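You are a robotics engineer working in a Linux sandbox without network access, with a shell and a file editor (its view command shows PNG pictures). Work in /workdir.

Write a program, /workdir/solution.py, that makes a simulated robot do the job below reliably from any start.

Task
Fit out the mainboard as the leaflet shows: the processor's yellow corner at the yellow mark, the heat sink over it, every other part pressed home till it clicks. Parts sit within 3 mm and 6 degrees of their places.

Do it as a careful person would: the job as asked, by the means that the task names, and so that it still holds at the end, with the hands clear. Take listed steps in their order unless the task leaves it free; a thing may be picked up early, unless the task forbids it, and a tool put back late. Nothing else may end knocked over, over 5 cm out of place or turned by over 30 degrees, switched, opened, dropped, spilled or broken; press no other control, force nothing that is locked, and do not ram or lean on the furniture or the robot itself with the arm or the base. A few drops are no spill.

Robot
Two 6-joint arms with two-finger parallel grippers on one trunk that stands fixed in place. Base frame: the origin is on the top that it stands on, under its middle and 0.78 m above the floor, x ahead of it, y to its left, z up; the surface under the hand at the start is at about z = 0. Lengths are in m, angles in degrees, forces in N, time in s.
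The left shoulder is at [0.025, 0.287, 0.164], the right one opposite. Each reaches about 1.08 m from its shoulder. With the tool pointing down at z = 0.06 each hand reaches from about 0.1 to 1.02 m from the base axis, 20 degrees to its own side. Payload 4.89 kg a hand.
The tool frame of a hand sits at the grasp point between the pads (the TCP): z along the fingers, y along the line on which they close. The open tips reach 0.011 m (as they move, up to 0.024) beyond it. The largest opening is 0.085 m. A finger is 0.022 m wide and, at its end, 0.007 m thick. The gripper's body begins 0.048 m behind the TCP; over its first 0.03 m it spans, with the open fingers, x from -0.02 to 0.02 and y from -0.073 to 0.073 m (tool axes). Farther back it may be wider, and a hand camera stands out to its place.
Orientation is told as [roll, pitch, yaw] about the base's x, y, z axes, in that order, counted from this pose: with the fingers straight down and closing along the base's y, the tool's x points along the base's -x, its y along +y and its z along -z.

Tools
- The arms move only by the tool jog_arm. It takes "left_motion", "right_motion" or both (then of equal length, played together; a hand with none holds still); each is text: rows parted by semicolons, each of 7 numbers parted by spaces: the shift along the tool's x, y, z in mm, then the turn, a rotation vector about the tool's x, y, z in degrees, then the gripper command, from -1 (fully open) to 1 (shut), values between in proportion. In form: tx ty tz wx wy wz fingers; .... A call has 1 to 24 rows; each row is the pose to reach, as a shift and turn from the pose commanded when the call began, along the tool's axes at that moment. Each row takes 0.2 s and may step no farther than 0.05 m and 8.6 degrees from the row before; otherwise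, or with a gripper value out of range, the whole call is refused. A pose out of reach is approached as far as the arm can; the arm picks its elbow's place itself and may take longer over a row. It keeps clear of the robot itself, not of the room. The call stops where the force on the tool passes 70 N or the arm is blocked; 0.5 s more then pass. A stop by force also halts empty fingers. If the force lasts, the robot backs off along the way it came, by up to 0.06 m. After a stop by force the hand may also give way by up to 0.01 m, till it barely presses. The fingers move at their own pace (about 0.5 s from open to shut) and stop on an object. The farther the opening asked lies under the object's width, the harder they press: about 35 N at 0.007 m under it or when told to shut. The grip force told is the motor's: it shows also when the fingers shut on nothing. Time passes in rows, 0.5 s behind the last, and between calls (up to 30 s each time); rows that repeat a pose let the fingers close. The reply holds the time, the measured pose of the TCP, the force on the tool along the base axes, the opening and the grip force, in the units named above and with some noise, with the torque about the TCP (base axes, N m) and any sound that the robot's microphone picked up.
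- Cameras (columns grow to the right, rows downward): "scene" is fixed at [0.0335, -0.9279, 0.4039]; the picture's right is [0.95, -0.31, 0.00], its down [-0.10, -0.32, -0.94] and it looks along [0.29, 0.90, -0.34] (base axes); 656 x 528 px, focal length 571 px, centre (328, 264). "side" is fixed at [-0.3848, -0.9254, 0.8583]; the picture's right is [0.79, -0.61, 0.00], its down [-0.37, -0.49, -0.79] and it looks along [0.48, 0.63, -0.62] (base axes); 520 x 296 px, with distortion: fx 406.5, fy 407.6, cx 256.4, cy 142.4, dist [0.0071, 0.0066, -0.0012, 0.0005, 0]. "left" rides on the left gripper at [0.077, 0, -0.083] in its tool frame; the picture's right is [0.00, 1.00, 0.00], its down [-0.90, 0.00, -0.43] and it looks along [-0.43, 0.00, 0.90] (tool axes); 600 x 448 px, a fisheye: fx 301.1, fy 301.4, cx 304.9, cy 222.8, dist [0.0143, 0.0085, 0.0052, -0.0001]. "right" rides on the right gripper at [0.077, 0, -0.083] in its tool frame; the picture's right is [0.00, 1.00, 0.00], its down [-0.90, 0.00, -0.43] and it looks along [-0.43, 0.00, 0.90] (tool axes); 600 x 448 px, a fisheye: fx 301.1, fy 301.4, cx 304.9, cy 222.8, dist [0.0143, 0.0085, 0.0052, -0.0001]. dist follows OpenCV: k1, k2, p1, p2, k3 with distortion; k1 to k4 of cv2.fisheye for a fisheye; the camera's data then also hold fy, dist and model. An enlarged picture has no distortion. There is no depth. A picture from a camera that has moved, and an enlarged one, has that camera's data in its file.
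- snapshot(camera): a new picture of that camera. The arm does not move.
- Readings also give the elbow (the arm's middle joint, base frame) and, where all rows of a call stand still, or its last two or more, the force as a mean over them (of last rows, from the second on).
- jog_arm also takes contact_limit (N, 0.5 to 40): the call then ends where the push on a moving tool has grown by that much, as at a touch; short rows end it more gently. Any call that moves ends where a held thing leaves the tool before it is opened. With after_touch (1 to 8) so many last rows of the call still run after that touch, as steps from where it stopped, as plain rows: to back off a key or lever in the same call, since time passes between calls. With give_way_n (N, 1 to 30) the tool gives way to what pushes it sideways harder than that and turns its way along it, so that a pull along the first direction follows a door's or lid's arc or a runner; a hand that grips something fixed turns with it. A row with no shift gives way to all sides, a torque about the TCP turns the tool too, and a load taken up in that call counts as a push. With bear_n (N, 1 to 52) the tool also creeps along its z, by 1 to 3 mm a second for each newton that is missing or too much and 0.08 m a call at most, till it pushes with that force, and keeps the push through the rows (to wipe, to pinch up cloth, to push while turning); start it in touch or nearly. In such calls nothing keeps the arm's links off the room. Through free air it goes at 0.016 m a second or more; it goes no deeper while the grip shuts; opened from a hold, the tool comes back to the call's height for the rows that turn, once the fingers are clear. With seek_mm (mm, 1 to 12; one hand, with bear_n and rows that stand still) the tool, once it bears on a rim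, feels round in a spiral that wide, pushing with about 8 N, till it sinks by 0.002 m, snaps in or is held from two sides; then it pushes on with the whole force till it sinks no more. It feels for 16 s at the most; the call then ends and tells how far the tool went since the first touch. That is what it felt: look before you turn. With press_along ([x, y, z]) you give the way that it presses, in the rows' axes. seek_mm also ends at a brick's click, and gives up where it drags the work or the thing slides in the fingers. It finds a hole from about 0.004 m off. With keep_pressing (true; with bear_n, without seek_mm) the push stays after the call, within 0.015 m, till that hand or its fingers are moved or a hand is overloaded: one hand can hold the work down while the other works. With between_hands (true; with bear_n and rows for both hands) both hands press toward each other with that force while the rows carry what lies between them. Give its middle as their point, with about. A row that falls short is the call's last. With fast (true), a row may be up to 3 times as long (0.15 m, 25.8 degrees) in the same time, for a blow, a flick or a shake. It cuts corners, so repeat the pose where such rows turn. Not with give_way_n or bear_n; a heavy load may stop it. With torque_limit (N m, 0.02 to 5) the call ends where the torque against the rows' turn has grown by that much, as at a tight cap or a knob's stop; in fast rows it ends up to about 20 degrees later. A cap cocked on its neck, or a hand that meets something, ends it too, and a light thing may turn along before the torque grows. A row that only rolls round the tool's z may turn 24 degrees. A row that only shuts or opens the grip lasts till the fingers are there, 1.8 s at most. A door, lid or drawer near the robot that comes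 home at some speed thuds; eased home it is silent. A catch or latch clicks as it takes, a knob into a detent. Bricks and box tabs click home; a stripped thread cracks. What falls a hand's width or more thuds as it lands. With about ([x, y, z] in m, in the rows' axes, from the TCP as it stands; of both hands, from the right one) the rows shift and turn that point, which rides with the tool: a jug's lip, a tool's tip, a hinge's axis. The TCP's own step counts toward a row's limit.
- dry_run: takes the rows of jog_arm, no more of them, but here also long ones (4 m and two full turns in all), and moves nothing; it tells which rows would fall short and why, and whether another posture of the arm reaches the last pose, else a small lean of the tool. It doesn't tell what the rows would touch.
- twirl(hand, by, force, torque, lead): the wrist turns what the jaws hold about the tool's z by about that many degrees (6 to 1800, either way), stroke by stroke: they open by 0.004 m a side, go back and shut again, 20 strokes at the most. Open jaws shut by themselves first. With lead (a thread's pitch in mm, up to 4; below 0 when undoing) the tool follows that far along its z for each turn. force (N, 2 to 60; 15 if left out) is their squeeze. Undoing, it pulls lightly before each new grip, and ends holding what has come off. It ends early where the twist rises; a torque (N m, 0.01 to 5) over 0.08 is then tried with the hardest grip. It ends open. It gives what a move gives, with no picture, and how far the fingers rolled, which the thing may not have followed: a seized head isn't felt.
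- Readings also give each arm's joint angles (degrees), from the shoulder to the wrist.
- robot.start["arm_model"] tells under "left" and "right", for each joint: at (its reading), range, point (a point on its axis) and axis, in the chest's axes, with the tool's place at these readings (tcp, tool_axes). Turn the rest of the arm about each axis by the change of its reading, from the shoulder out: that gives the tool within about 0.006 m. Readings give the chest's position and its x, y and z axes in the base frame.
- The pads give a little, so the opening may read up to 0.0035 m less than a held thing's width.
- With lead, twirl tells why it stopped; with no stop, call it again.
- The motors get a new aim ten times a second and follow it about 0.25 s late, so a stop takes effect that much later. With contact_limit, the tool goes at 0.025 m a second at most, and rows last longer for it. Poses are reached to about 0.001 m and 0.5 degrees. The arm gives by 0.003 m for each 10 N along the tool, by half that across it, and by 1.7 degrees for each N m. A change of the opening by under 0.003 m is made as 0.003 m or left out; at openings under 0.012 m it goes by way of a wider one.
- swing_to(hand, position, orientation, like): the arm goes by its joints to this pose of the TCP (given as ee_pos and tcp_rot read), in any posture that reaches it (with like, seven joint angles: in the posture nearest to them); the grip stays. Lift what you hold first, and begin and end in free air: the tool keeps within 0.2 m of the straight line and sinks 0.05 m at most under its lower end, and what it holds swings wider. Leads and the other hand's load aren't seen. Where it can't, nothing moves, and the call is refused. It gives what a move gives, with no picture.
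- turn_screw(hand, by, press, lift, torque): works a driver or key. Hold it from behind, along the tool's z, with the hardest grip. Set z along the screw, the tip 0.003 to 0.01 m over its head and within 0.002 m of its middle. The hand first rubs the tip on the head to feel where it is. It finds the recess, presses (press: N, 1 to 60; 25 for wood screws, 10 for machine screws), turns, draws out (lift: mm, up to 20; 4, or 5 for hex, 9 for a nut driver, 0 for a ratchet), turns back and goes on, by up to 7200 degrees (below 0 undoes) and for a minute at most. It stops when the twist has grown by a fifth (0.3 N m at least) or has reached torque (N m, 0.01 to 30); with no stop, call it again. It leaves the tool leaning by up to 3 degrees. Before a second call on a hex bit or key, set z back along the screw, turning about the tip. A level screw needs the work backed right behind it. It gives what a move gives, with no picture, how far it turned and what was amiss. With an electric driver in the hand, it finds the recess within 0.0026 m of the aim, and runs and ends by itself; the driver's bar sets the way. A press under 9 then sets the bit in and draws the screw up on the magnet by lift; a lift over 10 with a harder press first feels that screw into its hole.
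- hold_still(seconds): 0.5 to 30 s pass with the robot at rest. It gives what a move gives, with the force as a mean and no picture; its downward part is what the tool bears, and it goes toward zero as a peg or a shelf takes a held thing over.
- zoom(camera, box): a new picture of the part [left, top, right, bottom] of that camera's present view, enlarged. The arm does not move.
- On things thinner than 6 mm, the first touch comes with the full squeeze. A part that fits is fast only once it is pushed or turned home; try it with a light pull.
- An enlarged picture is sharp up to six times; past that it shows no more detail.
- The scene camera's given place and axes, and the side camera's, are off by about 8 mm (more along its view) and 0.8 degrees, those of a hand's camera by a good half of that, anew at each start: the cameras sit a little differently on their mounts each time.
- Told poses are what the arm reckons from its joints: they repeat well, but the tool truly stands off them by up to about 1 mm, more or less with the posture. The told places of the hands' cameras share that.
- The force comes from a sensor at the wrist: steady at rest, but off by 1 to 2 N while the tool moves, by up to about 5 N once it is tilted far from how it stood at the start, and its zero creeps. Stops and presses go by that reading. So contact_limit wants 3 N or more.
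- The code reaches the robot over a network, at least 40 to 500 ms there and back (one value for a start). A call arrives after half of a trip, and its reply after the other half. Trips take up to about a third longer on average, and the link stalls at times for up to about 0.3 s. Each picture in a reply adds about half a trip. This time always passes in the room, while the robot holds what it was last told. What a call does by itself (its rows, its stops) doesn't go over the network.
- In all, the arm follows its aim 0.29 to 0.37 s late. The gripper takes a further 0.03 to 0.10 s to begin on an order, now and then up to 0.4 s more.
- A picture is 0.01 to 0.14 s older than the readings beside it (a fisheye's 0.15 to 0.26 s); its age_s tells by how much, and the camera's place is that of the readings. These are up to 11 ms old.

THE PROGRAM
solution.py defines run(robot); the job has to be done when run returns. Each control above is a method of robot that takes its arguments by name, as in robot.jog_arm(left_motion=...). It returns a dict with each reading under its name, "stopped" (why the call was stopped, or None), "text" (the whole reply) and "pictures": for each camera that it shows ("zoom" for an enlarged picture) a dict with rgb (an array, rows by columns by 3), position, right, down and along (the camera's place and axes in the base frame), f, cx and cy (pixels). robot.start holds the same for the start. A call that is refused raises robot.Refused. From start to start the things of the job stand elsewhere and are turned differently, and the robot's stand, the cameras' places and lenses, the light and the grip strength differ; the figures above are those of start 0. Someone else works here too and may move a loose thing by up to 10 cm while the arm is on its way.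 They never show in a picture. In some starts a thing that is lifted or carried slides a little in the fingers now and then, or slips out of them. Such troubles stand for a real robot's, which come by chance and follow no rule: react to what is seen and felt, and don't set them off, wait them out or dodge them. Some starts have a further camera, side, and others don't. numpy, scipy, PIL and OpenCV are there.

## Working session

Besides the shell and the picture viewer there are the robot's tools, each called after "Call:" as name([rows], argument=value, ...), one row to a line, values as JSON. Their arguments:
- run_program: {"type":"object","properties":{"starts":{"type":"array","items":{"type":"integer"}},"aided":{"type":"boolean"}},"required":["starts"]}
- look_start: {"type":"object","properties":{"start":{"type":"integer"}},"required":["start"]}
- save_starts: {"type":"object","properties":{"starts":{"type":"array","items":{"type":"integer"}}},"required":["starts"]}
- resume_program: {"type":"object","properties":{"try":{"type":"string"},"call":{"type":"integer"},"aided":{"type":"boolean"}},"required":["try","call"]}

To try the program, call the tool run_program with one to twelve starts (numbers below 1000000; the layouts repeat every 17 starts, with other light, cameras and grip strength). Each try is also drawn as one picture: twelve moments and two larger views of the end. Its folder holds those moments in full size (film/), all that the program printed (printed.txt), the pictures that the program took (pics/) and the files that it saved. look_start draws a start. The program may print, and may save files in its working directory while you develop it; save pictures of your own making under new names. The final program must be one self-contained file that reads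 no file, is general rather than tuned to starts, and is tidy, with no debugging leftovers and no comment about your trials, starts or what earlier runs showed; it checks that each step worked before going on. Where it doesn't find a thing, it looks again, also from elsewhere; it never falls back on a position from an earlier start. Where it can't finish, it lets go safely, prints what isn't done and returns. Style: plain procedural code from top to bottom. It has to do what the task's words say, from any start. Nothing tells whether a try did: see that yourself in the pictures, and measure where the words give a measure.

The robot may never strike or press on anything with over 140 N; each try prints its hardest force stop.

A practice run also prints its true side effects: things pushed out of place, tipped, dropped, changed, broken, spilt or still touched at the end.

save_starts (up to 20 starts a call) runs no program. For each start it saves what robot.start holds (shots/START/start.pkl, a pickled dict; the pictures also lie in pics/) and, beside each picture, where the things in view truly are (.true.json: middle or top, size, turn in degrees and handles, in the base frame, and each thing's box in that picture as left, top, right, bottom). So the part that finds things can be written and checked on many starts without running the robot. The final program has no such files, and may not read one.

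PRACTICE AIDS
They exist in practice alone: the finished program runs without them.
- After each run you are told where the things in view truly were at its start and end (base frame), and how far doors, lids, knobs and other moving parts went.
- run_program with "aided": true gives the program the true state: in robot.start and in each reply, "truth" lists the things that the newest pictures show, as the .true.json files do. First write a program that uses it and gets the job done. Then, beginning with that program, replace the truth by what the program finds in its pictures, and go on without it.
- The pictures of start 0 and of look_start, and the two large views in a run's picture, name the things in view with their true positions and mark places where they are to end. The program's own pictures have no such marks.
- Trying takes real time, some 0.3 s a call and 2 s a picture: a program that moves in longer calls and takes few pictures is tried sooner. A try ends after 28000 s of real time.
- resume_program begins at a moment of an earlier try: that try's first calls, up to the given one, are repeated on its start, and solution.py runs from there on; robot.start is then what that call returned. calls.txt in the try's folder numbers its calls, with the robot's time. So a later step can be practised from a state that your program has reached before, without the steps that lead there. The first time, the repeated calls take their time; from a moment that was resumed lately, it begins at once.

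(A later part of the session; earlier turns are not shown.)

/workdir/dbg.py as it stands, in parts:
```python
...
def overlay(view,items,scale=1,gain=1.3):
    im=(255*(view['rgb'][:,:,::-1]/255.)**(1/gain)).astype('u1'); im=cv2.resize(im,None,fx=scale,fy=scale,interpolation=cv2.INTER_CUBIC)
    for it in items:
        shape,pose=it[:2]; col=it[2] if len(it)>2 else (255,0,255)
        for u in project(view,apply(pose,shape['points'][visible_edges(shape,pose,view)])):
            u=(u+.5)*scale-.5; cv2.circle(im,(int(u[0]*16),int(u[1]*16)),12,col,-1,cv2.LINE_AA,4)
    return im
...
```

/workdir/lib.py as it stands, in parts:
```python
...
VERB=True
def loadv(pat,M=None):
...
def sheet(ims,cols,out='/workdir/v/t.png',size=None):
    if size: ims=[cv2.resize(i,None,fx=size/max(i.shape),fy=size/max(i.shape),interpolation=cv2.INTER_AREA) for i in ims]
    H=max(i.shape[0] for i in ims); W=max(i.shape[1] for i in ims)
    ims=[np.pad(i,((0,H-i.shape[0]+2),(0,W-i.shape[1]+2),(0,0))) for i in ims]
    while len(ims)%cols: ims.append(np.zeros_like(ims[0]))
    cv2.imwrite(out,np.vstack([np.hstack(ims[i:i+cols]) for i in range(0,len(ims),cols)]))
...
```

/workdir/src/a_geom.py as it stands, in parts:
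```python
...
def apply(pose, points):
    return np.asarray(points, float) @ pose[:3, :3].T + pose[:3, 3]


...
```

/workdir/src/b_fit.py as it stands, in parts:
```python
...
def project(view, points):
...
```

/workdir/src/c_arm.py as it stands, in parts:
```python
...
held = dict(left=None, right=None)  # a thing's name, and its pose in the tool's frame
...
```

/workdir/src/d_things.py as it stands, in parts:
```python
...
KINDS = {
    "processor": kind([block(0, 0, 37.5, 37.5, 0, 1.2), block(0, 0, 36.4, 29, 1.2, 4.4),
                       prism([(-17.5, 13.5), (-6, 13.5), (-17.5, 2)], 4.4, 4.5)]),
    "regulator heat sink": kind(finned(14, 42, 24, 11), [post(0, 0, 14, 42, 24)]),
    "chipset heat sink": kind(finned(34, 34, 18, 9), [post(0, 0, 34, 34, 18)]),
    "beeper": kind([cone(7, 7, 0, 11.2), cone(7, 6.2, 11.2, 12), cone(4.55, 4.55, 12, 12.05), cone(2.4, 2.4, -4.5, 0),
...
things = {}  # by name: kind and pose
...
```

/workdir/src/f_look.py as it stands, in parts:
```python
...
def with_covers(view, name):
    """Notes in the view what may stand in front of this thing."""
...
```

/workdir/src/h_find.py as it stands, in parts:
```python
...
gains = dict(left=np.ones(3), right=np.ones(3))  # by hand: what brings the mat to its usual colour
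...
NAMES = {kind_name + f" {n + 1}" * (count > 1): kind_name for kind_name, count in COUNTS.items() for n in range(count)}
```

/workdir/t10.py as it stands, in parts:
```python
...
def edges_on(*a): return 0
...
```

View /workdir/v/t.png

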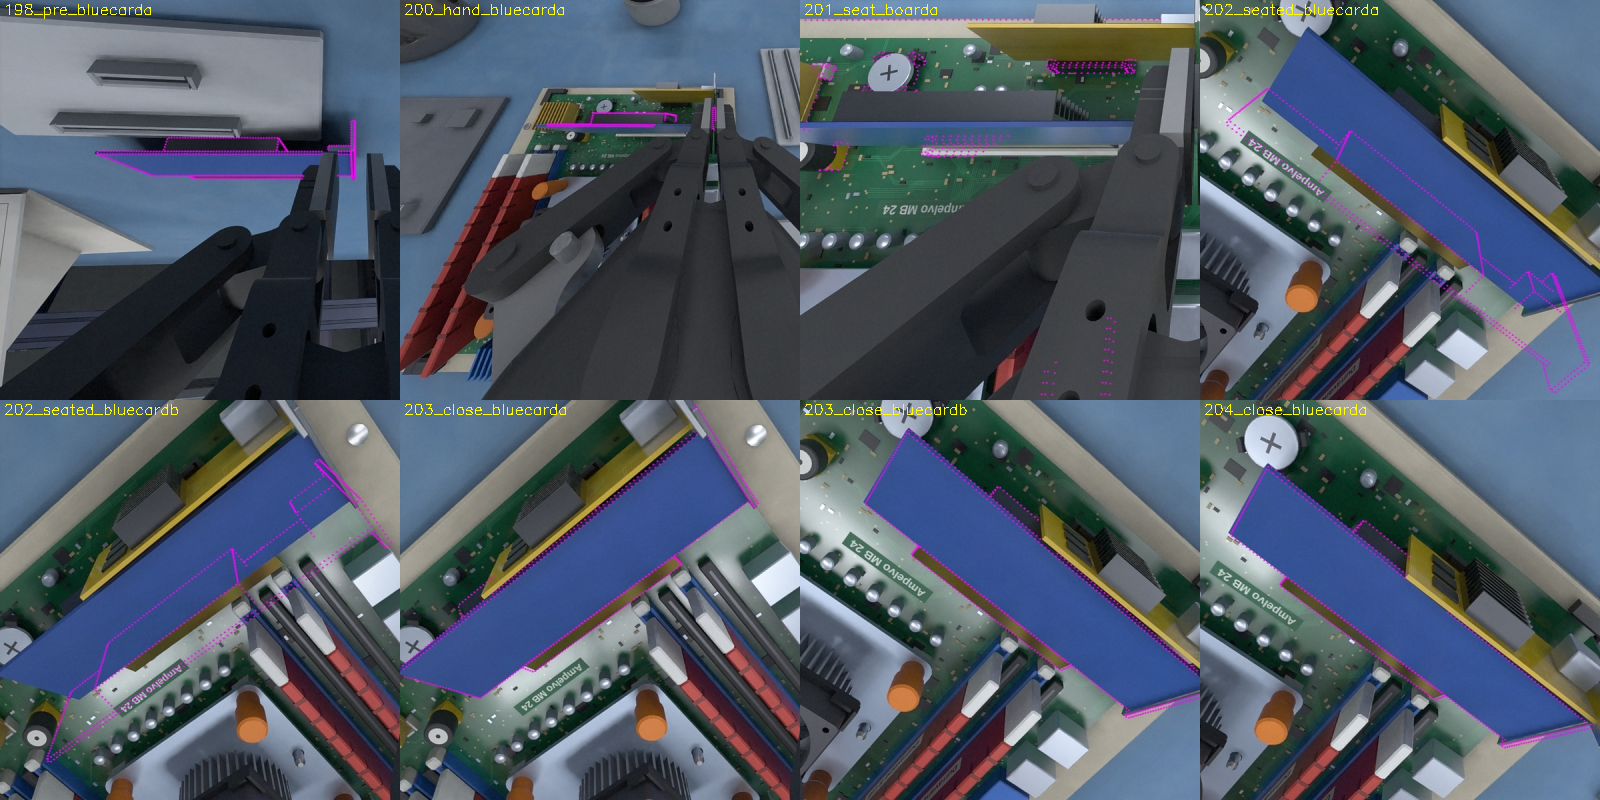

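```bash
cd /workdir && cat > q10.py <<'E'
exec(open('lib.py').read()); VERB=False
def load(f):
    v=loadv(f)[0]; things.clear(); things.update(v['things']); held.update(v['held']); gains.update(v['gains']); v['name']=held[v['hand']][0]; return with_covers(v,v['name'])
ims=[]
for run,n in [a.split(':') for a in sys.argv[1:]]:
    fs=sorted(glob.glob(f'runs/{run}/*_ref.pkl')); r=[f for f in fs if int(os.path.basename(f)[:3])<int(n)][-1]
    v=load(r); name=v['name']; sh=KINDS[NAMES[name]]['shape']; T=things[name]['pose']; marks=edges_on(sh,T,v)
    c=project(v,apply(T,sh['corners'])); lo=np.maximum(c.min(0)-20,0).astype(int)*3; hi=(c.max(0)+20).astype(int)*3
    crop=lambda im: im[lo[1]:hi[1],lo[0]:hi[0]]
    ims+=[crop(overlay(v,[],3)),crop(overlay(v,[(marks,T)],3))]
    w=load(f'runs/{run}/{n}_hand*.pkl'); ims+=[crop(overlay(w,[],3)),crop(overlay(w,[(marks,things[name]['pose'])],3))]
sheet(ims,2,size=800)
E
python3 q10.py 024_start12:200 023_start5:187
```

```text
(no output)
```

View /workdir/v/t.png

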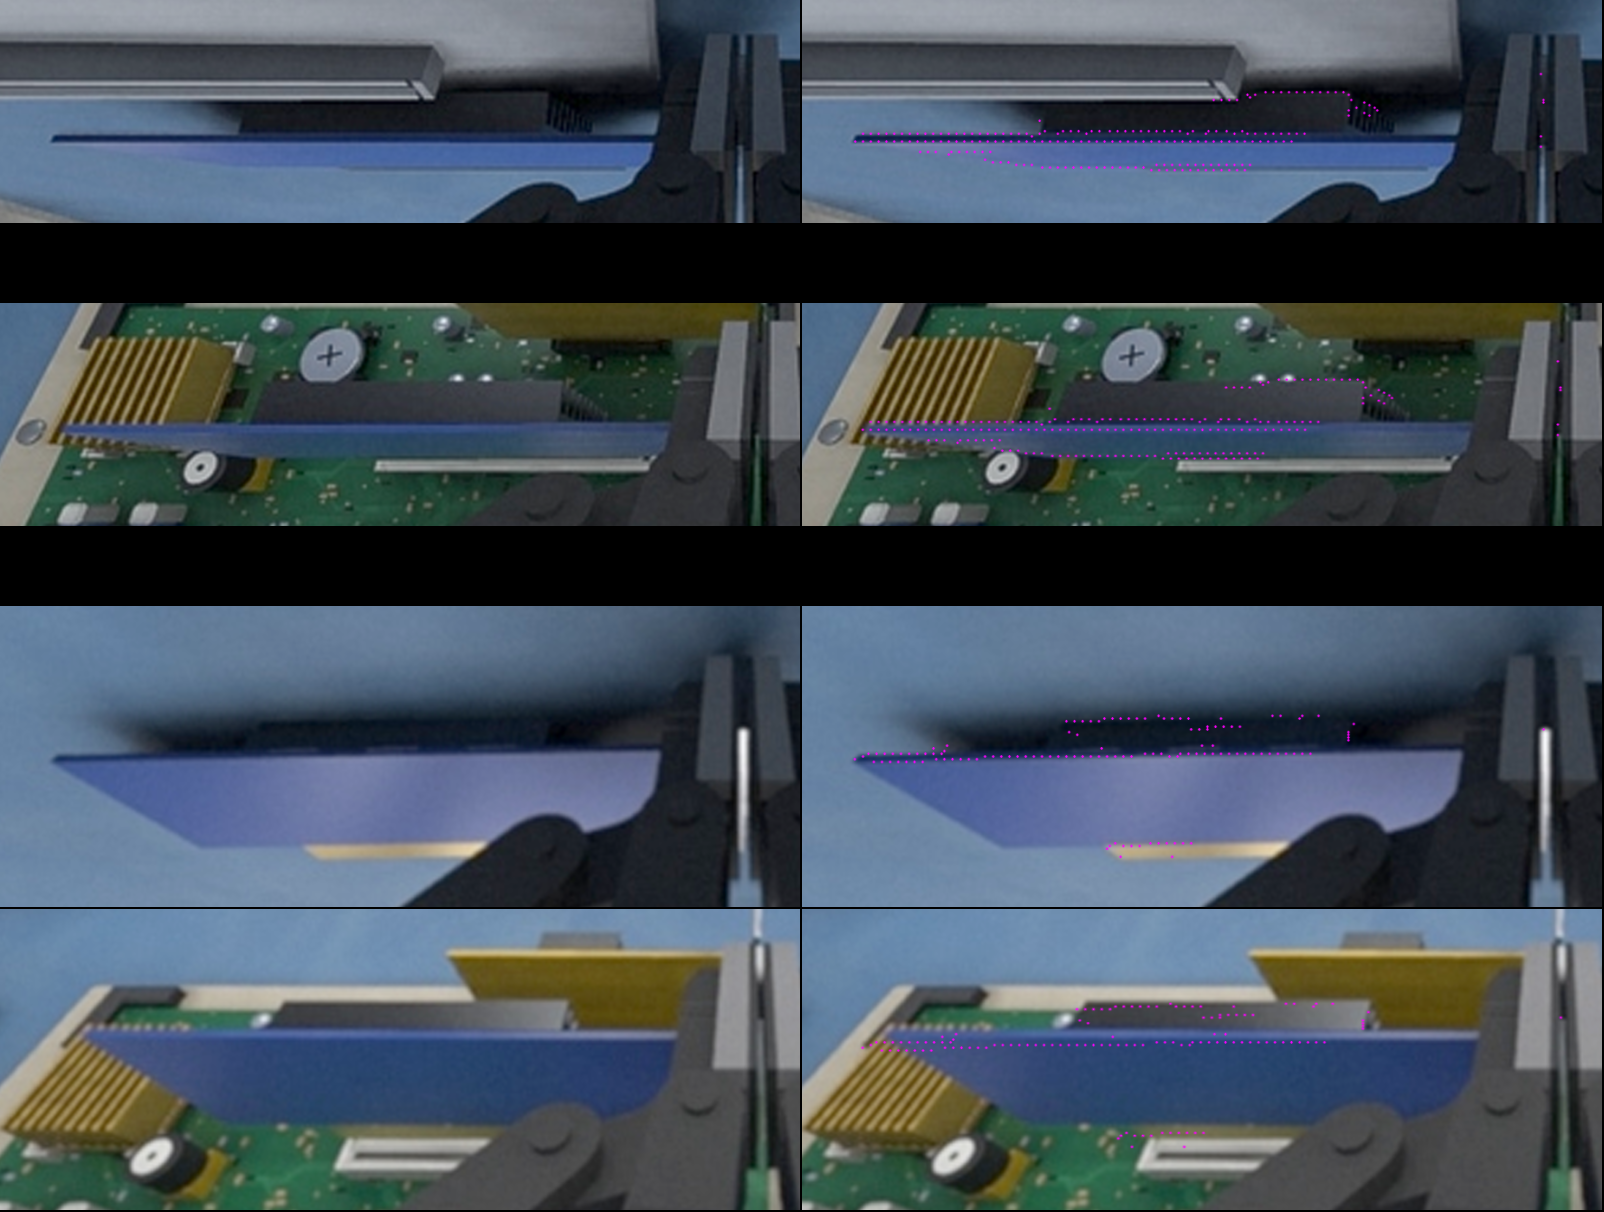

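```bash
cd /workdir; wc -l src/*.py; cat src/i_handle.py
```

```text
   137 src/a_geom.py
   128 src/b_fit.py
   239 src/c_arm.py
   151 src/d_things.py
   136 src/e_move.py
   105 src/f_look.py
   237 src/g_plan.py
   115 src/h_calib.py
   342 src/h_find.py
   329 src/i_handle.py
   309 src/j_job.py
  2228 total


# ---------------------------------------------------------------- handling one part

clicked = set()  # the names of the parts that have been heard to click home


def widest_opening(tool, width, around, spares=(14, 10, 7, 4.5)):
    """How far the fingers can open round a part without coming nearer to other things than need be."""
    rooms = [gap(carried(tool, finger_solids(width, min(WIDEST, width + spare))), around, 2.5) for spare in spares]
    return min(WIDEST, width + next(spare for spare, room in zip(spares, rooms) if room > rooms[-1] - 0.1))


def back_off(hand, distance=45.0):
    """Draws the tool back. After a press, part of the way only takes the load off the arm, so it is gone again."""
    goal = aim_of(hand) @ shift(z=-distance)
    return slide(hand, goal, 15) and slide(hand, goal, 15)


def rise(hand, height, **options):
    return slide(hand, shift(z=height) @ aim_of(hand), 8, **options)


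def close_up(hand, name):
    return zoom(hand, ball(middle_of(name), 1.15 * KINDS[things[name]["kind"]]["radius"] + 4))


def load_on(hand):
    return -call("hold_still", seconds=0.5)[hand + "_wrist_force"][2]


def stand_comes_along(hand, name, unladen):
    """Whether the stand from which a part has just been lifted hangs on it."""
    stands = [stand for stand in FIXTURES[1:] if stand in things and gap(solids_of(name), solids_of(stand), 2) < 2]
    if not stands or "stands" not in HANDLING[NAMES[name]]:
        return False
    load = load_on(hand) - unladen
    DEBUG("note", "load", load)
    return load > 3 or load > 1.4 and not see_fixture(hand, stands[0], things[name]["pose"][:3, 3])


def take(name, hand, grasp):
    """Picks a part up. Gives what went wrong, or None."""
    tool = things[name]["pose"] @ grasp["pose"]
    opening_asked[hand] = widest_opening(tool, grasp["width"], standing_about([name]))
    trouble = travel(hand, tool @ shift(z=-45), [tool])
    if trouble:
        return trouble
    view, unladen = close_up(hand, name), load_on(hand)
    pose, score = fit_thing(name, [view], (0.7, 0.7, 0.4, 0.5, 0.5, 1), shift(*middle_of(name)),
                            round_about(things[name]["pose"]), 1 if in_hand(name) else 0.65)
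    DEBUG("pre", name, view, pose, score)
    seen = score > 0.22 and filled(NAMES[name], pose, [outline_view(view, name)]) > 0.55 - 0.5 * max(0.0, score - 0.4)
    if not (seen or in_hand(name)):
        return "not where it was"
    things[name]["pose"] = pose
    tool = pose @ grasp["pose"]
    if slide(hand, tool, 15, contact_limit=7):
        if to_step(inverse(tool) @ tool_of(hand))[2] < -2.5:
            DEBUG("blocked", hand)
            back_off(hand)
            return "something in the way"
        rise(hand, 0.7)
    DEBUG("down", hand)
    set_fingers(hand, grasp["width"] - 12 if grasp["width"] > 30 else 0)
    DEBUG("shut", hand)
    if not -3 < opening_of(hand) - grasp["width"] < 2 or opening_of(hand) < 0.6:
        set_fingers(hand, widest_opening(tool, max(grasp["width"], opening_of(hand)), standing_about([name])))
        back_off(hand)
        return "missed"
    off = to_step(inverse(tool_of(hand)) @ tool)
    held[hand] = name, from_step(off * [1, 0, 1, 0, 1, 0]) @ inverse(grasp["pose"])
    things[name]["pose"] = tool_of(hand) @ held[hand][1]
    view = with_covers(close_up(hand, name), name)
    DEBUG("save", "ref", view)
    now.update(grip=opening_of(hand), edges=edges_on(KINDS[NAMES[name]]["shape"], things[name]["pose"], view))
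    handled.add(name)
    if held[OTHER[hand]]:
        let_go(OTHER[hand])
        park(OTHER[hand], ASIDE)
    trouble = rise(hand, 25, contact_limit=8)
    DEBUG("lifted", hand)
    if still_holds(hand) and trouble and (tool_of(hand) - tool)[2, 3] < 6:
        jog(hand, [tool])
        let_go(hand)
        return "sits fast"
    if still_holds(hand) and stand_comes_along(hand, name, unladen):
        slide(hand, tool, 5, contact_limit=7)
        let_go(hand)
        return "its stand comes along"
    return trouble


def still_holds(hand):
    """Tells whether the part is in the fingers. If it has slipped out, it is taken to lie below them."""
    if held[hand] and opening_of(hand) < max(0.5 * now["grip"], now["grip"] - 7):
        name = held[hand][0]
        things[name]["pose"], held[hand] = tool_of(hand) @ held[hand][1], None
        things[name]["pose"][2, 3] -= middle_of(name)[2] - 12
        things[name]["doubtful"] = True
        dropped.add(name)
        DEBUG("lost", hand)
    return held[hand] is not None


def see_in_hand(hand):
    """Brings what is known of the held part's place in the fingers up to date.

    It may have slid: the edges that it showed when it was gripped tell how far, and its shape tells the rest.
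    """
    name, tool = held[hand][0], tool_of(hand)
    pads = tool @ shift(z=15)
    before = things[name]["pose"] = tool @ held[hand][1]
    view = with_covers(close_up(hand, name), name)
    starts = [shift(z=-down) @ pads @ shift(aside) @ turn(EY, swing) @ inverse(pads) @ before
              for down in (0, 3, 6, 9) for aside in (0, 2.5, -2.5) for swing in (0, 7, -7, 16, -16)[:3 if aside else 5]]
    slid, _ = best_fit(now["edges"], starts, [view], (1, 0.2, 1.2, 0.7, 3, 0.7), pads, 0.88)
    pose, score = fit_edges(KINDS[NAMES[name]]["shape"], slid, [view], (0.5, 0.15, 0.7, 0.5, 2, 0.5), axes=pads)
    DEBUG("note", "slid", to_step(inverse(pads) @ slid @ inverse(before) @ pads).round(1), _, len(now["edges"]["points"]))
    DEBUG("hand", name, view, pose, score)
    things[name]["pose"] = pose
    held[hand] = name, inverse(tool) @ pose


def see_fixture(hand, fixture, spot):
    """Brings the fixture's pose up to date, as the hand sees it from where it is. Tells whether it is there."""
    view = zoom(hand, ball(spot, 75))
    pose, score = fit_thing(fixture, [view], (0.7, 0.7, 0.4, 0.1, 0.1, 0.2), shift(*spot), reaches=(1.5, 1.0, 0.7, 0.5))
    DEBUG("seat", fixture, view, pose, score)
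    if score > 0.25:
        things[fixture]["pose"] = pose
    return score > 0.25


def press(hand, force, **options):
    """Pushes straight down. The arm would spring outward under the load, so the tool is drawn in meanwhile."""
    inward = unit((apply(MIRROR[hand], SHOULDER) - aim_of(hand)[:3, 3]) * [1, 1, 0]) * (0 if options else 0.05 * force)
    jog(hand, [shift(*share * inward) @ aim_of(hand) for share in (0.2, 0.6, 1, 1, 1)], bear_n=force,
        press_along=[float(n) for n in -tool_of(hand)[2, :3]], **options)
    DEBUG("press", hand)


def press_home(hand, travel_left):
    """Presses harder each time, till it clicks or the tool has sunk farther than the part can. Tells whether it clicked."""
    clicks, start = now["clicks"], aim_of(hand)
    for force in (33, 42, 50):
        press(hand, force)
        if now["clicks"] > clicks or (start - tool_of(hand))[2, 3] > travel_left + 1.5:
            break
        jog(hand, [shift(*(start - aim_of(hand))[:2, 3]) @ aim_of(hand)])
    return now["clicks"] > clicks


def let_go(hand):
    name, tool = held[hand][0], tool_of(hand)
    things[name]["pose"] = tool @ held[hand][1]
    held[hand] = None
    dropped.discard(name)
    set_fingers(hand, widest_opening(tool, opening_of(hand), standing_about([name]), (10, 7, 4.5)))
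    DEBUG("open", hand)
    back_off(hand)


def put(hand, fixture, place, home=False, checked=False):
    """Sets the held part down at its place on a fixture or on the bench; with home, presses it till it clicks.

    Gives what went wrong, or None.
    """
    if not still_holds(hand):
        return "slipped out"
    name = held[hand][0]
    handling = HANDLING[things[name]["kind"]]
    entry, seat = handling["entry"], things[fixture]["pose"] @ place if fixture else place
    trouble = travel(hand, shift(z=entry + 12) @ seat @ inverse(held[hand][1]))
    if not still_holds(hand) or trouble:
        return trouble or "slipped out"
    see_in_hand(hand)
    if fixture:
        if not (see_fixture(hand, fixture, seat[:3, 3]) or fixture == "board" or checked):
            return put(hand, fixture, place, home, True) if follow(fixture) else "its place is gone"
        seat = things[fixture]["pose"] @ place
    tool, clicks = seat @ inverse(held[hand][1]), now["clicks"]
    lowest = shift(z=handling.get("short", 0.7)) @ tool
    if gap(carried(lowest, finger_solids(now["grip"], now["grip"])), standing_about()) < -1.5:
        return "has slid in the fingers"
    trouble = slide(hand, shift(z=entry + 4) @ tool, 6, contact_limit=7)
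    if trouble:
        rise(hand, 10)
        return trouble
    slide(hand, shift(z=-2.5) @ tool, 3, contact_limit=5)
    if not still_holds(hand):
        return "slipped out"
    DEBUG("touch", hand, seat)
    if fixture and (tool_of(hand) - tool)[2, 3] > handling.get("short", 1.0):
        press(hand, 9)
        DEBUG("light", hand, seat)
        if (tool_of(hand) - tool)[2, 3] > max(entry - 1, handling.get("short", 1.0)):
            press(hand, 10, seek_mm=3)
            DEBUG("sought", hand, seat)
    proud = (tool_of(hand) - tool)[2, 3]
    if proud > (max(entry - 1, handling.get("short", 1.0)) if fixture else 5) and now["clicks"] == clicks:
        rise(hand, 15)
        return "doesn't go in"
    if home and now["clicks"] == clicks and "short" not in handling:
        press_home(hand, proud)
        DEBUG("pressed", hand, seat)
    let_go(hand)
    if home and now["clicks"] > clicks:
        clicked.add(name)
    return None


def set_down(hand):
    """Puts the held part on a stand or on the bench, wherever that can be done as it is held."""
    name = held[hand][0]
    for fixture, places in (free_stands(name), lying_places(name)):
        poses, drawbacks = placed_on(fixture, places), np.zeros(len(places))
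        for _ in range(3):
            if not still_holds(hand):
                return
            grasp = dict(pose=inverse(held[hand][1]), width=now["grip"], way=None)
            number = cheapest_reach(hand, grasp, shift(z=0.7) @ poses, lean_costs(poses, grasp, 72, 1.5) + drawbacks,
                                    all_round(hand), joints_of(hand)[5], {})[1]
            if number is not None:
                DEBUG("note", "setting down", fixture, poses[number][:3, 3])
                put(hand, fixture, places[number])
                drawbacks[number] = np.inf
    if still_holds(hand):
        slide(hand, shift(z=-tool_of(hand)[2, 3]) @ aim_of(hand), contact_limit=5)
        let_go(hand)


def carry(name, plan, fixture, places, home=False):
    """Moves a part as planned; if that fails, it is set down elsewhere. Gives what went wrong, or None."""
    hand, grasp, spin, number = plan
    things[name]["pose"] = things[name]["pose"] @ spin
    trouble = take(name, hand, grasp)
    for _ in range(2):
        if still_holds(hand):
            trouble = put(hand, fixture, places[number], home)
            if trouble: DEBUG("note", "put failed", trouble)
    if still_holds(hand):
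        set_down(hand)
    return trouble


def hand_over(name):
    """Stands up a part that lies flat: one hand holds it out by its edges, the other takes it to its stand.

    Tells whether a way to do that was found.
    """
    plan = plan_hand_over(name)
    if plan is None:
        return False
    giver, grasp, meeting, offers = plan
    DEBUG("note", "HAND OVER", giver, grasp["way"], to_step(meeting), len(offers))
    if take(name, giver, grasp) is None and travel(giver, meeting @ grasp["pose"]) is None and still_holds(giver):
        see_in_hand(giver)
        now["hand"] = OTHER[giver]
        for offer in offers[:4]:
            if held[giver]:
                trouble = take(name, OTHER[giver], offer)
                DEBUG("note", "offer", offer["way"], trouble)
    for hand in HANDS:
        if still_holds(hand):
            set_down(hand)
    return True


def hover_tips(name, spots, pinched=False):
    """Brings the finger tips of a hand over one of these poses on a part, shut or ready to pinch its edge.

    Gives the hand and the tool's pose at that spot, or None and None.
    """
    tips = dict(pose=DOWN @ shift(z=-tip_ahead(0)), width=0, way=None)
    for hand in (now["hand"], OTHER[now["hand"]]):
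        number = cheapest_reach(hand, tips, shift(z=1.5) @ spots, np.zeros(len(spots)), all_round(hand, [name]),
                                joints_of(hand)[5], {})[1]
        if number is not None:
            tool = spots[number] @ tips["pose"]
            opening_asked[hand] = widest_opening(tool, 3, standing_about([name]), (22, 14, 8)) if pinched else 0
            if travel(hand, shift(z=15) @ tool) is None:
                return hand, tool
    return None, None


def push_in(name, seat):
    """Presses a part that is in its seat home with the finger tips; a card is pinched upright by its edge for that.

    Tells whether it clicked.
    """
    form, pinched = KINDS[things[name]["kind"]], "card" in name
    top = form["top"] - 2.8 if pinched else form["middle"][2] + form["size"][2] / 2 - 0.1
    spots = shift(z=(things[name]["pose"] - seat)[2, 3] + top) @ seat @ np.array(QUARTERS[1::2] if pinched else SPINS)
    hand, tool = hover_tips(name, spots, pinched)
    if hand is None:
        return False
    clicks, opening = now["clicks"], opening_asked[hand]
    slide(hand, tool if pinched else shift(z=-3) @ tool, 5, contact_limit=5)
    DEBUG("tips", hand)
    set_fingers(hand, 0)
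    DEBUG("shut", hand)
    if now["clicks"] == clicks:
        press_home(hand, HANDLING[things[name]["kind"]]["entry"])
    set_fingers(hand, opening / 2)
    back_off(hand)
    return now["clicks"] > clicks


def drag(name):
    """Draws a part that the fingers can't get round toward free room, with their tips on its top. Tells whether it did."""
    heights = apply(things[name]["pose"], KINDS[NAMES[name]]["shape"]["corners"])[:, 2]
    hand, tool = hover_tips(name, shift(*middle_of(name)[:2], heights.max()) @ np.array(SPINS))
    if hand is None:
        return False
    around = standing_about([name])
    around = around[around[:, 2] + extents(around)[:, 2] > heights.min() + 2]
    moving = np.vstack([solids_of(name), carried(shift(z=1) @ tool, finger_solids(0, 0))])
    steps = np.array([[shift(*length * spin[:3, 0]) for length in range(0, 46, 5)] for spin in SPINS])
    rooms = np.array([[gap(carried(step, moving), around, 22) for step in way] for way in steps])
    rooms[np.minimum.accumulate(rooms, axis=1) < min(rooms[0, 0], 1) - 0.7] = -99
    step = steps[np.unravel_index(np.argmax(rooms - 0.2 * np.arange(10)), rooms.shape)]
    slide(hand, shift(z=-8) @ tool, 4, contact_limit=4)
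    DEBUG("drag", hand)
    slide(hand, step @ aim_of(hand), 3, bear_n=6)
    DEBUG("dragged", hand)
    back_off(hand)
    things[name]["pose"] = step @ things[name]["pose"]
    return np.linalg.norm(step[:3, 3]) > 0
```

```bash
cd /workdir; cat src/j_job.py
```

```text
# ---------------------------------------------------------------- keeping track of things

first_views = []  # the bench as it was at the start


def nearer_hand(point):
    return now["hand"] if abs(point[1]) < 130 or held[now["hand"]] else "left" if point[1] > 0 else "right"


def find_all(views, names):
    """Looks for these things all over the bench; for those still missing once more, when the rest is known."""
    missing = list(names)
    for _ in range(2):
        missing = [name for name in missing if not find(name, views, *bench_area())]
    return missing


def look_over_bench():
    """Gets to know the cameras and the bench. Gives the names of the things that weren't found."""
    views = {hand: survey(hand) for hand in HANDS}
    for hand in HANDS:
        set_gains(hand, views[hand])
    both = views["right"] + views["left"]
    centre = board_middle(both)
    for hand in [] if centre is None else HANDS[::-1]:
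        if not calibrate(hand, centre, views[hand]):
            calibrate(hand, centre + [-15, 10, 0], views[hand])
    for view in both:
        view["pose"] = view["tool"] @ mount[view["hand"]]
        DEBUG("save", "sur", view)
    first_views.extend(both)
    missing = find_all(both, NAMES)
    return missing and find_all(survey("right", 70) + survey("left", 70), missing)


def settle(name):
    """Spins a round part's frame till its x points up. A part alone on the bench lies flat on it, unless it is a card."""
    if HANDLING.get(NAMES[name], {}).get("turns") is SPINS:
        things[name]["pose"] = things[name]["pose"] @ turn(EZ, heading(things[name]["pose"][2, :3]))
    pose, corners = things[name]["pose"], KINDS[NAMES[name]]["shape"]["corners"]
    flat = levelled(NAMES[name], pose)
    if (NAMES[name] in HANDLING and "card" not in name and flat[2, :3] @ pose[2, :3] > 0.95
            and apply(pose, corners)[:, 2].min() < 3 and gap(solids_of(name), on_bench([name]), 3) > 2):
        things[name]["pose"] = shift(z=-apply(flat, corners)[:, 2].min()) @ flat


def look_closely(name):
    """Looks at a thing from two sides, again if it isn't where it was taken to be. Tells whether it is there."""
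    for _ in range(3):
        centre, radius = middle_of(name), KINDS[NAMES[name]]["radius"]
        hand = nearer_hand(centre)
        views = look_round(hand, outline_of(name), name) or look_round(OTHER[hand], outline_of(name), name)
        found = bool(views) and find(name, views, centre - 1.5 * radius - 25, centre + 1.5 * radius + 25)
        DEBUG("close", name, views)
        settle(name)
        if not found or np.linalg.norm(middle_of(name) - centre) < 0.4 * radius + 10:
            return found
    return False


def search_views(name, attempt):
    """New pictures in which to look for a thing, and the corners of where to look; wider at each attempt."""
    DEBUG("note", "searching", name, attempt)
    if attempt >= 2:
        return changes_since(first_views) if attempt == 2 else survey("right", 70) + survey("left", 70), *bench_area()
    centre = middle_of(name) * [1, 1, 0]
    patch = level_grid(centre - 90, centre + 91, 10, 45).reshape(-1, 3)
    views = look_round(nearer_hand(centre), patch, name, 3, 230) if attempt else changes_since(best_views(first_views, patch, 4))
    return views, centre - 200, centre + 200


def search(name):
    """Looks for a thing round about where it was, then all over the bench. Tells whether it was found."""
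    before = things.get(name)
    for attempt in range(0 if before else 2, 4):
        views, low, high = search_views(name, attempt)
        for _ in range(3):
            if not find(name, views, low, high, 0.35):
                break
            DEBUG("close", name, views)
            guess = things[name]["pose"]
            if look_closely(name):
                return True
            for view in views:
                tints_of(view)[silhouette(view, guess, KINDS[NAMES[name]]["shape"]["corners"]) > 0] = TINTS.index("mat")
            del things[name]
            things.update({name: before} if before else {})
    return False


def parts_on(fixture):
    return [name for name in loose_near(solids_of(fixture), 2, dropped) if middle_of(name)[2] > 12]


def follow(fixture):
    """Makes sure of where a fixture is, and tells whether it is there. What stands on it is taken to have moved with it."""
    before, riders = things[fixture]["pose"], parts_on(fixture)
    found = look_closely(fixture) or search(fixture)
    for name in riders:
        things[name]["pose"] = things[fixture]["pose"] @ inverse(before) @ things[name]["pose"]
    return found


def locate(name):
    """Makes sure of where a part is. If it has left its place on a stand, the stand may have been moved with it."""
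    if name not in things or things[name].get("doubtful"):
        return search(name)
    before, stands = things[name], [stand for stand in FIXTURES[1:] if stand in things and name in parts_on(stand)]
    found = look_closely(name)
    if stands and not (found and np.abs(things[name]["pose"] - before["pose"]).max() < 6):
        things[name] = before
        follow(stands[0])
        found = look_closely(name)
    return found or search(name)


def seat_offset(name, step):
    """How the part stands off its seat, in the seat's frame, where it is turned as near to it as it may be."""
    kind_name, fixture, place = step
    off = inverse(things[fixture]["pose"] @ place) @ things[name]["pose"]
    if HANDLING[kind_name]["turns"] is SPINS:
        return to_step(frame(off[:3, 3], EX, off[:3, 2]))
    return min((to_step(off @ other) for other in HANDLING[kind_name]["turns"]), key=lambda step: np.linalg.norm(step[3:]))


def in_seat(name, step):
    off = seat_offset(name, step)
    return np.hypot(*off[:2]) < 3 and off[2] < HANDLING[step[0]]["entry"] + 1 and np.linalg.norm(off[3:]) < 12


def lies_flush(name, step):
    off = seat_offset(name, step)
    return np.hypot(*off[:2]) < 2 and off[2] < 1.5 and np.linalg.norm(off[3:]) < 4


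def see_seated(name, step):
    """Looks at a part that has been set on its seat. Tells whether it is in it."""
    views = look_round(now["hand"], outline_of(name), name)
    seat = things[name]["pose"] @ inverse(from_step(seat_offset(name, step)))
    pose, score = fit_thing(name, views, (1, 1, 1.5, 2, 2, 2), shift(*middle_of(name)), [seat, shift(z=2.5) @ seat], 1)
    DEBUG("seated", name, views, pose, score)
    things[name]["pose"] = pose
    DEBUG("note", "offset", seat_offset(name, step))
    return score > 0.3 and in_seat(name, step)


# ---------------------------------------------------------------- deciding what to do next


def loose_near(solids, within, but):
    """The names of the loose parts that come this near to some solids, the nearest first."""
    gaps = {name: gap(solids, solids_of(name), within) for name in things
            if NAMES[name] in HANDLING and name not in fitted and name not in but and not in_hand(name)}
    return sorted((name for name in gaps if gaps[name] < within), key=gaps.get)


def first_move(name, fixture, seats, stops, shunned):
    """The first move on a way to the part's seat with these stops: a plan, the fixture and the places on it; or None."""
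    if not stops:
        plan = plan_move(name, things[fixture]["pose"] @ seats, HANDLING[NAMES[name]].get("lean", 22), shunned)
        return plan and (plan, fixture, seats)
    before = things[name]["pose"]
    stand, places = stops[0](name)
    poses = placed_on(stand, places)
    drawbacks = 3.0 * (stops[0] is lying_places) * (np.linalg.norm((poses - before)[:, :3, 3], axis=1) < 50)
    for _ in range(24 if stops[0] is lying_places else 4):
        plan = plan_move(name, poses, 72, shunned, drawbacks)
        if plan is None:
            break
        things[name]["pose"] = poses[plan[3]]
        onward = first_move(name, fixture, seats, stops[1:], ())
        things[name]["pose"] = before
        if onward:
            return plan, stand, places
        apart = np.abs(poses @ np.array(HANDLING[NAMES[name]]["turns"])[:, None] - poses[plan[3]])
        drawbacks += 2.0 * (apart[..., :3, :3].max(axis=(2, 3)).min(axis=0) < 0.1) + 1.0 * (apart[0, :, :3, 3].max(axis=1) < 30)
    return None


def next_move(name, fixture, seats, shunned, bench_first):
    """The first move on the shortest way to the part's seat: straight there, or by way of a stand, the bench or both."""
    ways = [(), (free_stands,), (lying_places, free_stands)]
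    ways.insert(1 if bench_first else 3, (lying_places,))
    return next(filter(None, (first_move(name, fixture, seats, stops, shunned) for stops in ways)), None)


def clear_away(name, spared=()):
    """Moves a part out of the way: to its stand if that can be done, else to a free spot. Tells whether it did."""
    if not locate(name):
        return False
    for other in lying_on(name):
        if other not in spared:
            return clear_away(other, [*spared, name])
    stand, places = free_stands(name)
    plan = None
    if stand and not is_upright(name) and "card" not in name:
        plan = plan_move(name, placed_on(stand, places), 72)
    if plan is None:
        stand, places = lying_places(name)
        plan = plan_move(name, places, 72)
    DEBUG("plan", name, plan, stand, places)
    return plan is not None and carry(name, plan, stand, places) is None and locate(name)


def lying_on(name):
    return [other for other in loose_near(solids_of(name), 1.0, [name]) if middle_of(other)[2] > middle_of(name)[2] + 2]


def make_room(name, fixture, seats):
    """Moves a loose part that may be what keeps this one from being moved, or else drags this one. Tells whether it did."""
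    own = KINDS[NAMES[name]]["solids"]
    stand, places = HANDLING[NAMES[name]].get("stands", (None, []))
    at_stands = [carried(things[stand]["pose"] @ place, own) for place in places
                 if stand in things and not is_upright(name)]
    needed = np.vstack([solids_of(name), carried(things[fixture]["pose"] @ seats[0], own)] + at_stands)
    return (any(clear_away(other) for other in loose_near(needed, 30, [name]))
            or (name in dropped or not is_upright(name)) and drag(name))


def finish_seating(name, step):
    """Sees to it that a part that has been set on its seat is right home. Tells whether it is."""
    for pushes in range(3):
        if not (see_seated(name, step) or locate(name) and in_seat(name, step)):
            clicked.discard(name)
            return False
        if not HANDLING[step[0]]["clicks"]:
            return lies_flush(name, step)
        if name in clicked or pushes == 2:
            return name in clicked
        if push_in(name, things[step[1]]["pose"] @ step[2]):
            clicked.add(name)


def do_step(step):
    """Brings a part of this step's kind to its seat, by as many moves as it takes. Tells whether it is home."""
    kind_name, fixture, place = step
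    seats = place @ np.array(HANDLING[kind_name]["turns"])
    spare = [name for name in NAMES if NAMES[name] == kind_name and name not in fitted]
    shunned = {name: [] for name in spare}
    for attempt in range(24):
        name = min(spare, key=lambda name: (name not in things, len(shunned[name]) // 2, name not in dropped,
                                            name in things and -things[name]["pose"][2, 2].round()))
        if not locate(name):
            spare.remove(name)
            if not spare:
                return False
            continue
        if any(clear_away(other, [name]) for other in lying_on(name)):
            continue
        move = next_move(name, fixture, seats, shunned[name], "card" in name and attempt % 5 < 2)
        if move is None and lies_flush(name, step):
            fitted[name] = step
            return True
        if move is None and kind_name == "memory stick" and hand_over(name):
            continue
        if move is None:
            DEBUG("note", "no move", name)
            shunned[name].append(None)
            if not make_room(name, fixture, seats) and shunned[name].count(None) > 2:
                return False
            continue
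        DEBUG("plan", name, *move)
        trouble = carry(name, *move, home=move[1] == fixture and HANDLING[kind_name]["clicks"])
        if trouble: DEBUG("note", "TROUBLE", name, trouble)
        if in_seat(name, step) if trouble == "sits fast" else not trouble and move[1] == fixture and finish_seating(name, step):
            fitted[name] = step
            return True
        hand, way = move[0][0], move[0][1]["way"]
        if trouble in ("fell short", "no way there"):
            shunned[name] += [hand, (hand, way), (hand, way)]
        else:
            shunned[name] = shunned[name] + [(hand, way)] if trouble or move[1] == fixture else []
    return False


def processor_lies_right():
    """The processor doesn't click, and nothing holds it till the heat sink is on; so it is looked at once more then."""
    return see_seated("processor", fitted["processor"]) and lies_flush("processor", fitted["processor"])


def do_job(undone):
    """Works through these steps, and strikes out those that are done."""
    while undone and "board" in things:
        if undone[0][0] == "round heat sink" and not processor_lies_right() and not do_step(fitted.pop("processor")):
            undone.insert(0, JOB[0])
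            return
        if not do_step(undone[0]):
            return
        DEBUG("note", "DONE", undone[0][0])
        undone.pop(0)


def run(robot):
    now.update(robot=robot, reply=robot.start, hand=None)
    undone = list(JOB)
    try:
        missing = look_over_bench()
        DEBUG("note", "missing", missing)
        do_job(undone)
    except robot.Refused as refusal:
        print("The robot refused a call:", refusal)
    for hand in HANDS:
        if still_holds(hand):
            set_down(hand)
        opening_asked[hand] = WIDEST
        park(hand, ASIDE)
    print("Not done: " + ", ".join(step[0] for step in undone) if undone else "All parts are fitted.")
```

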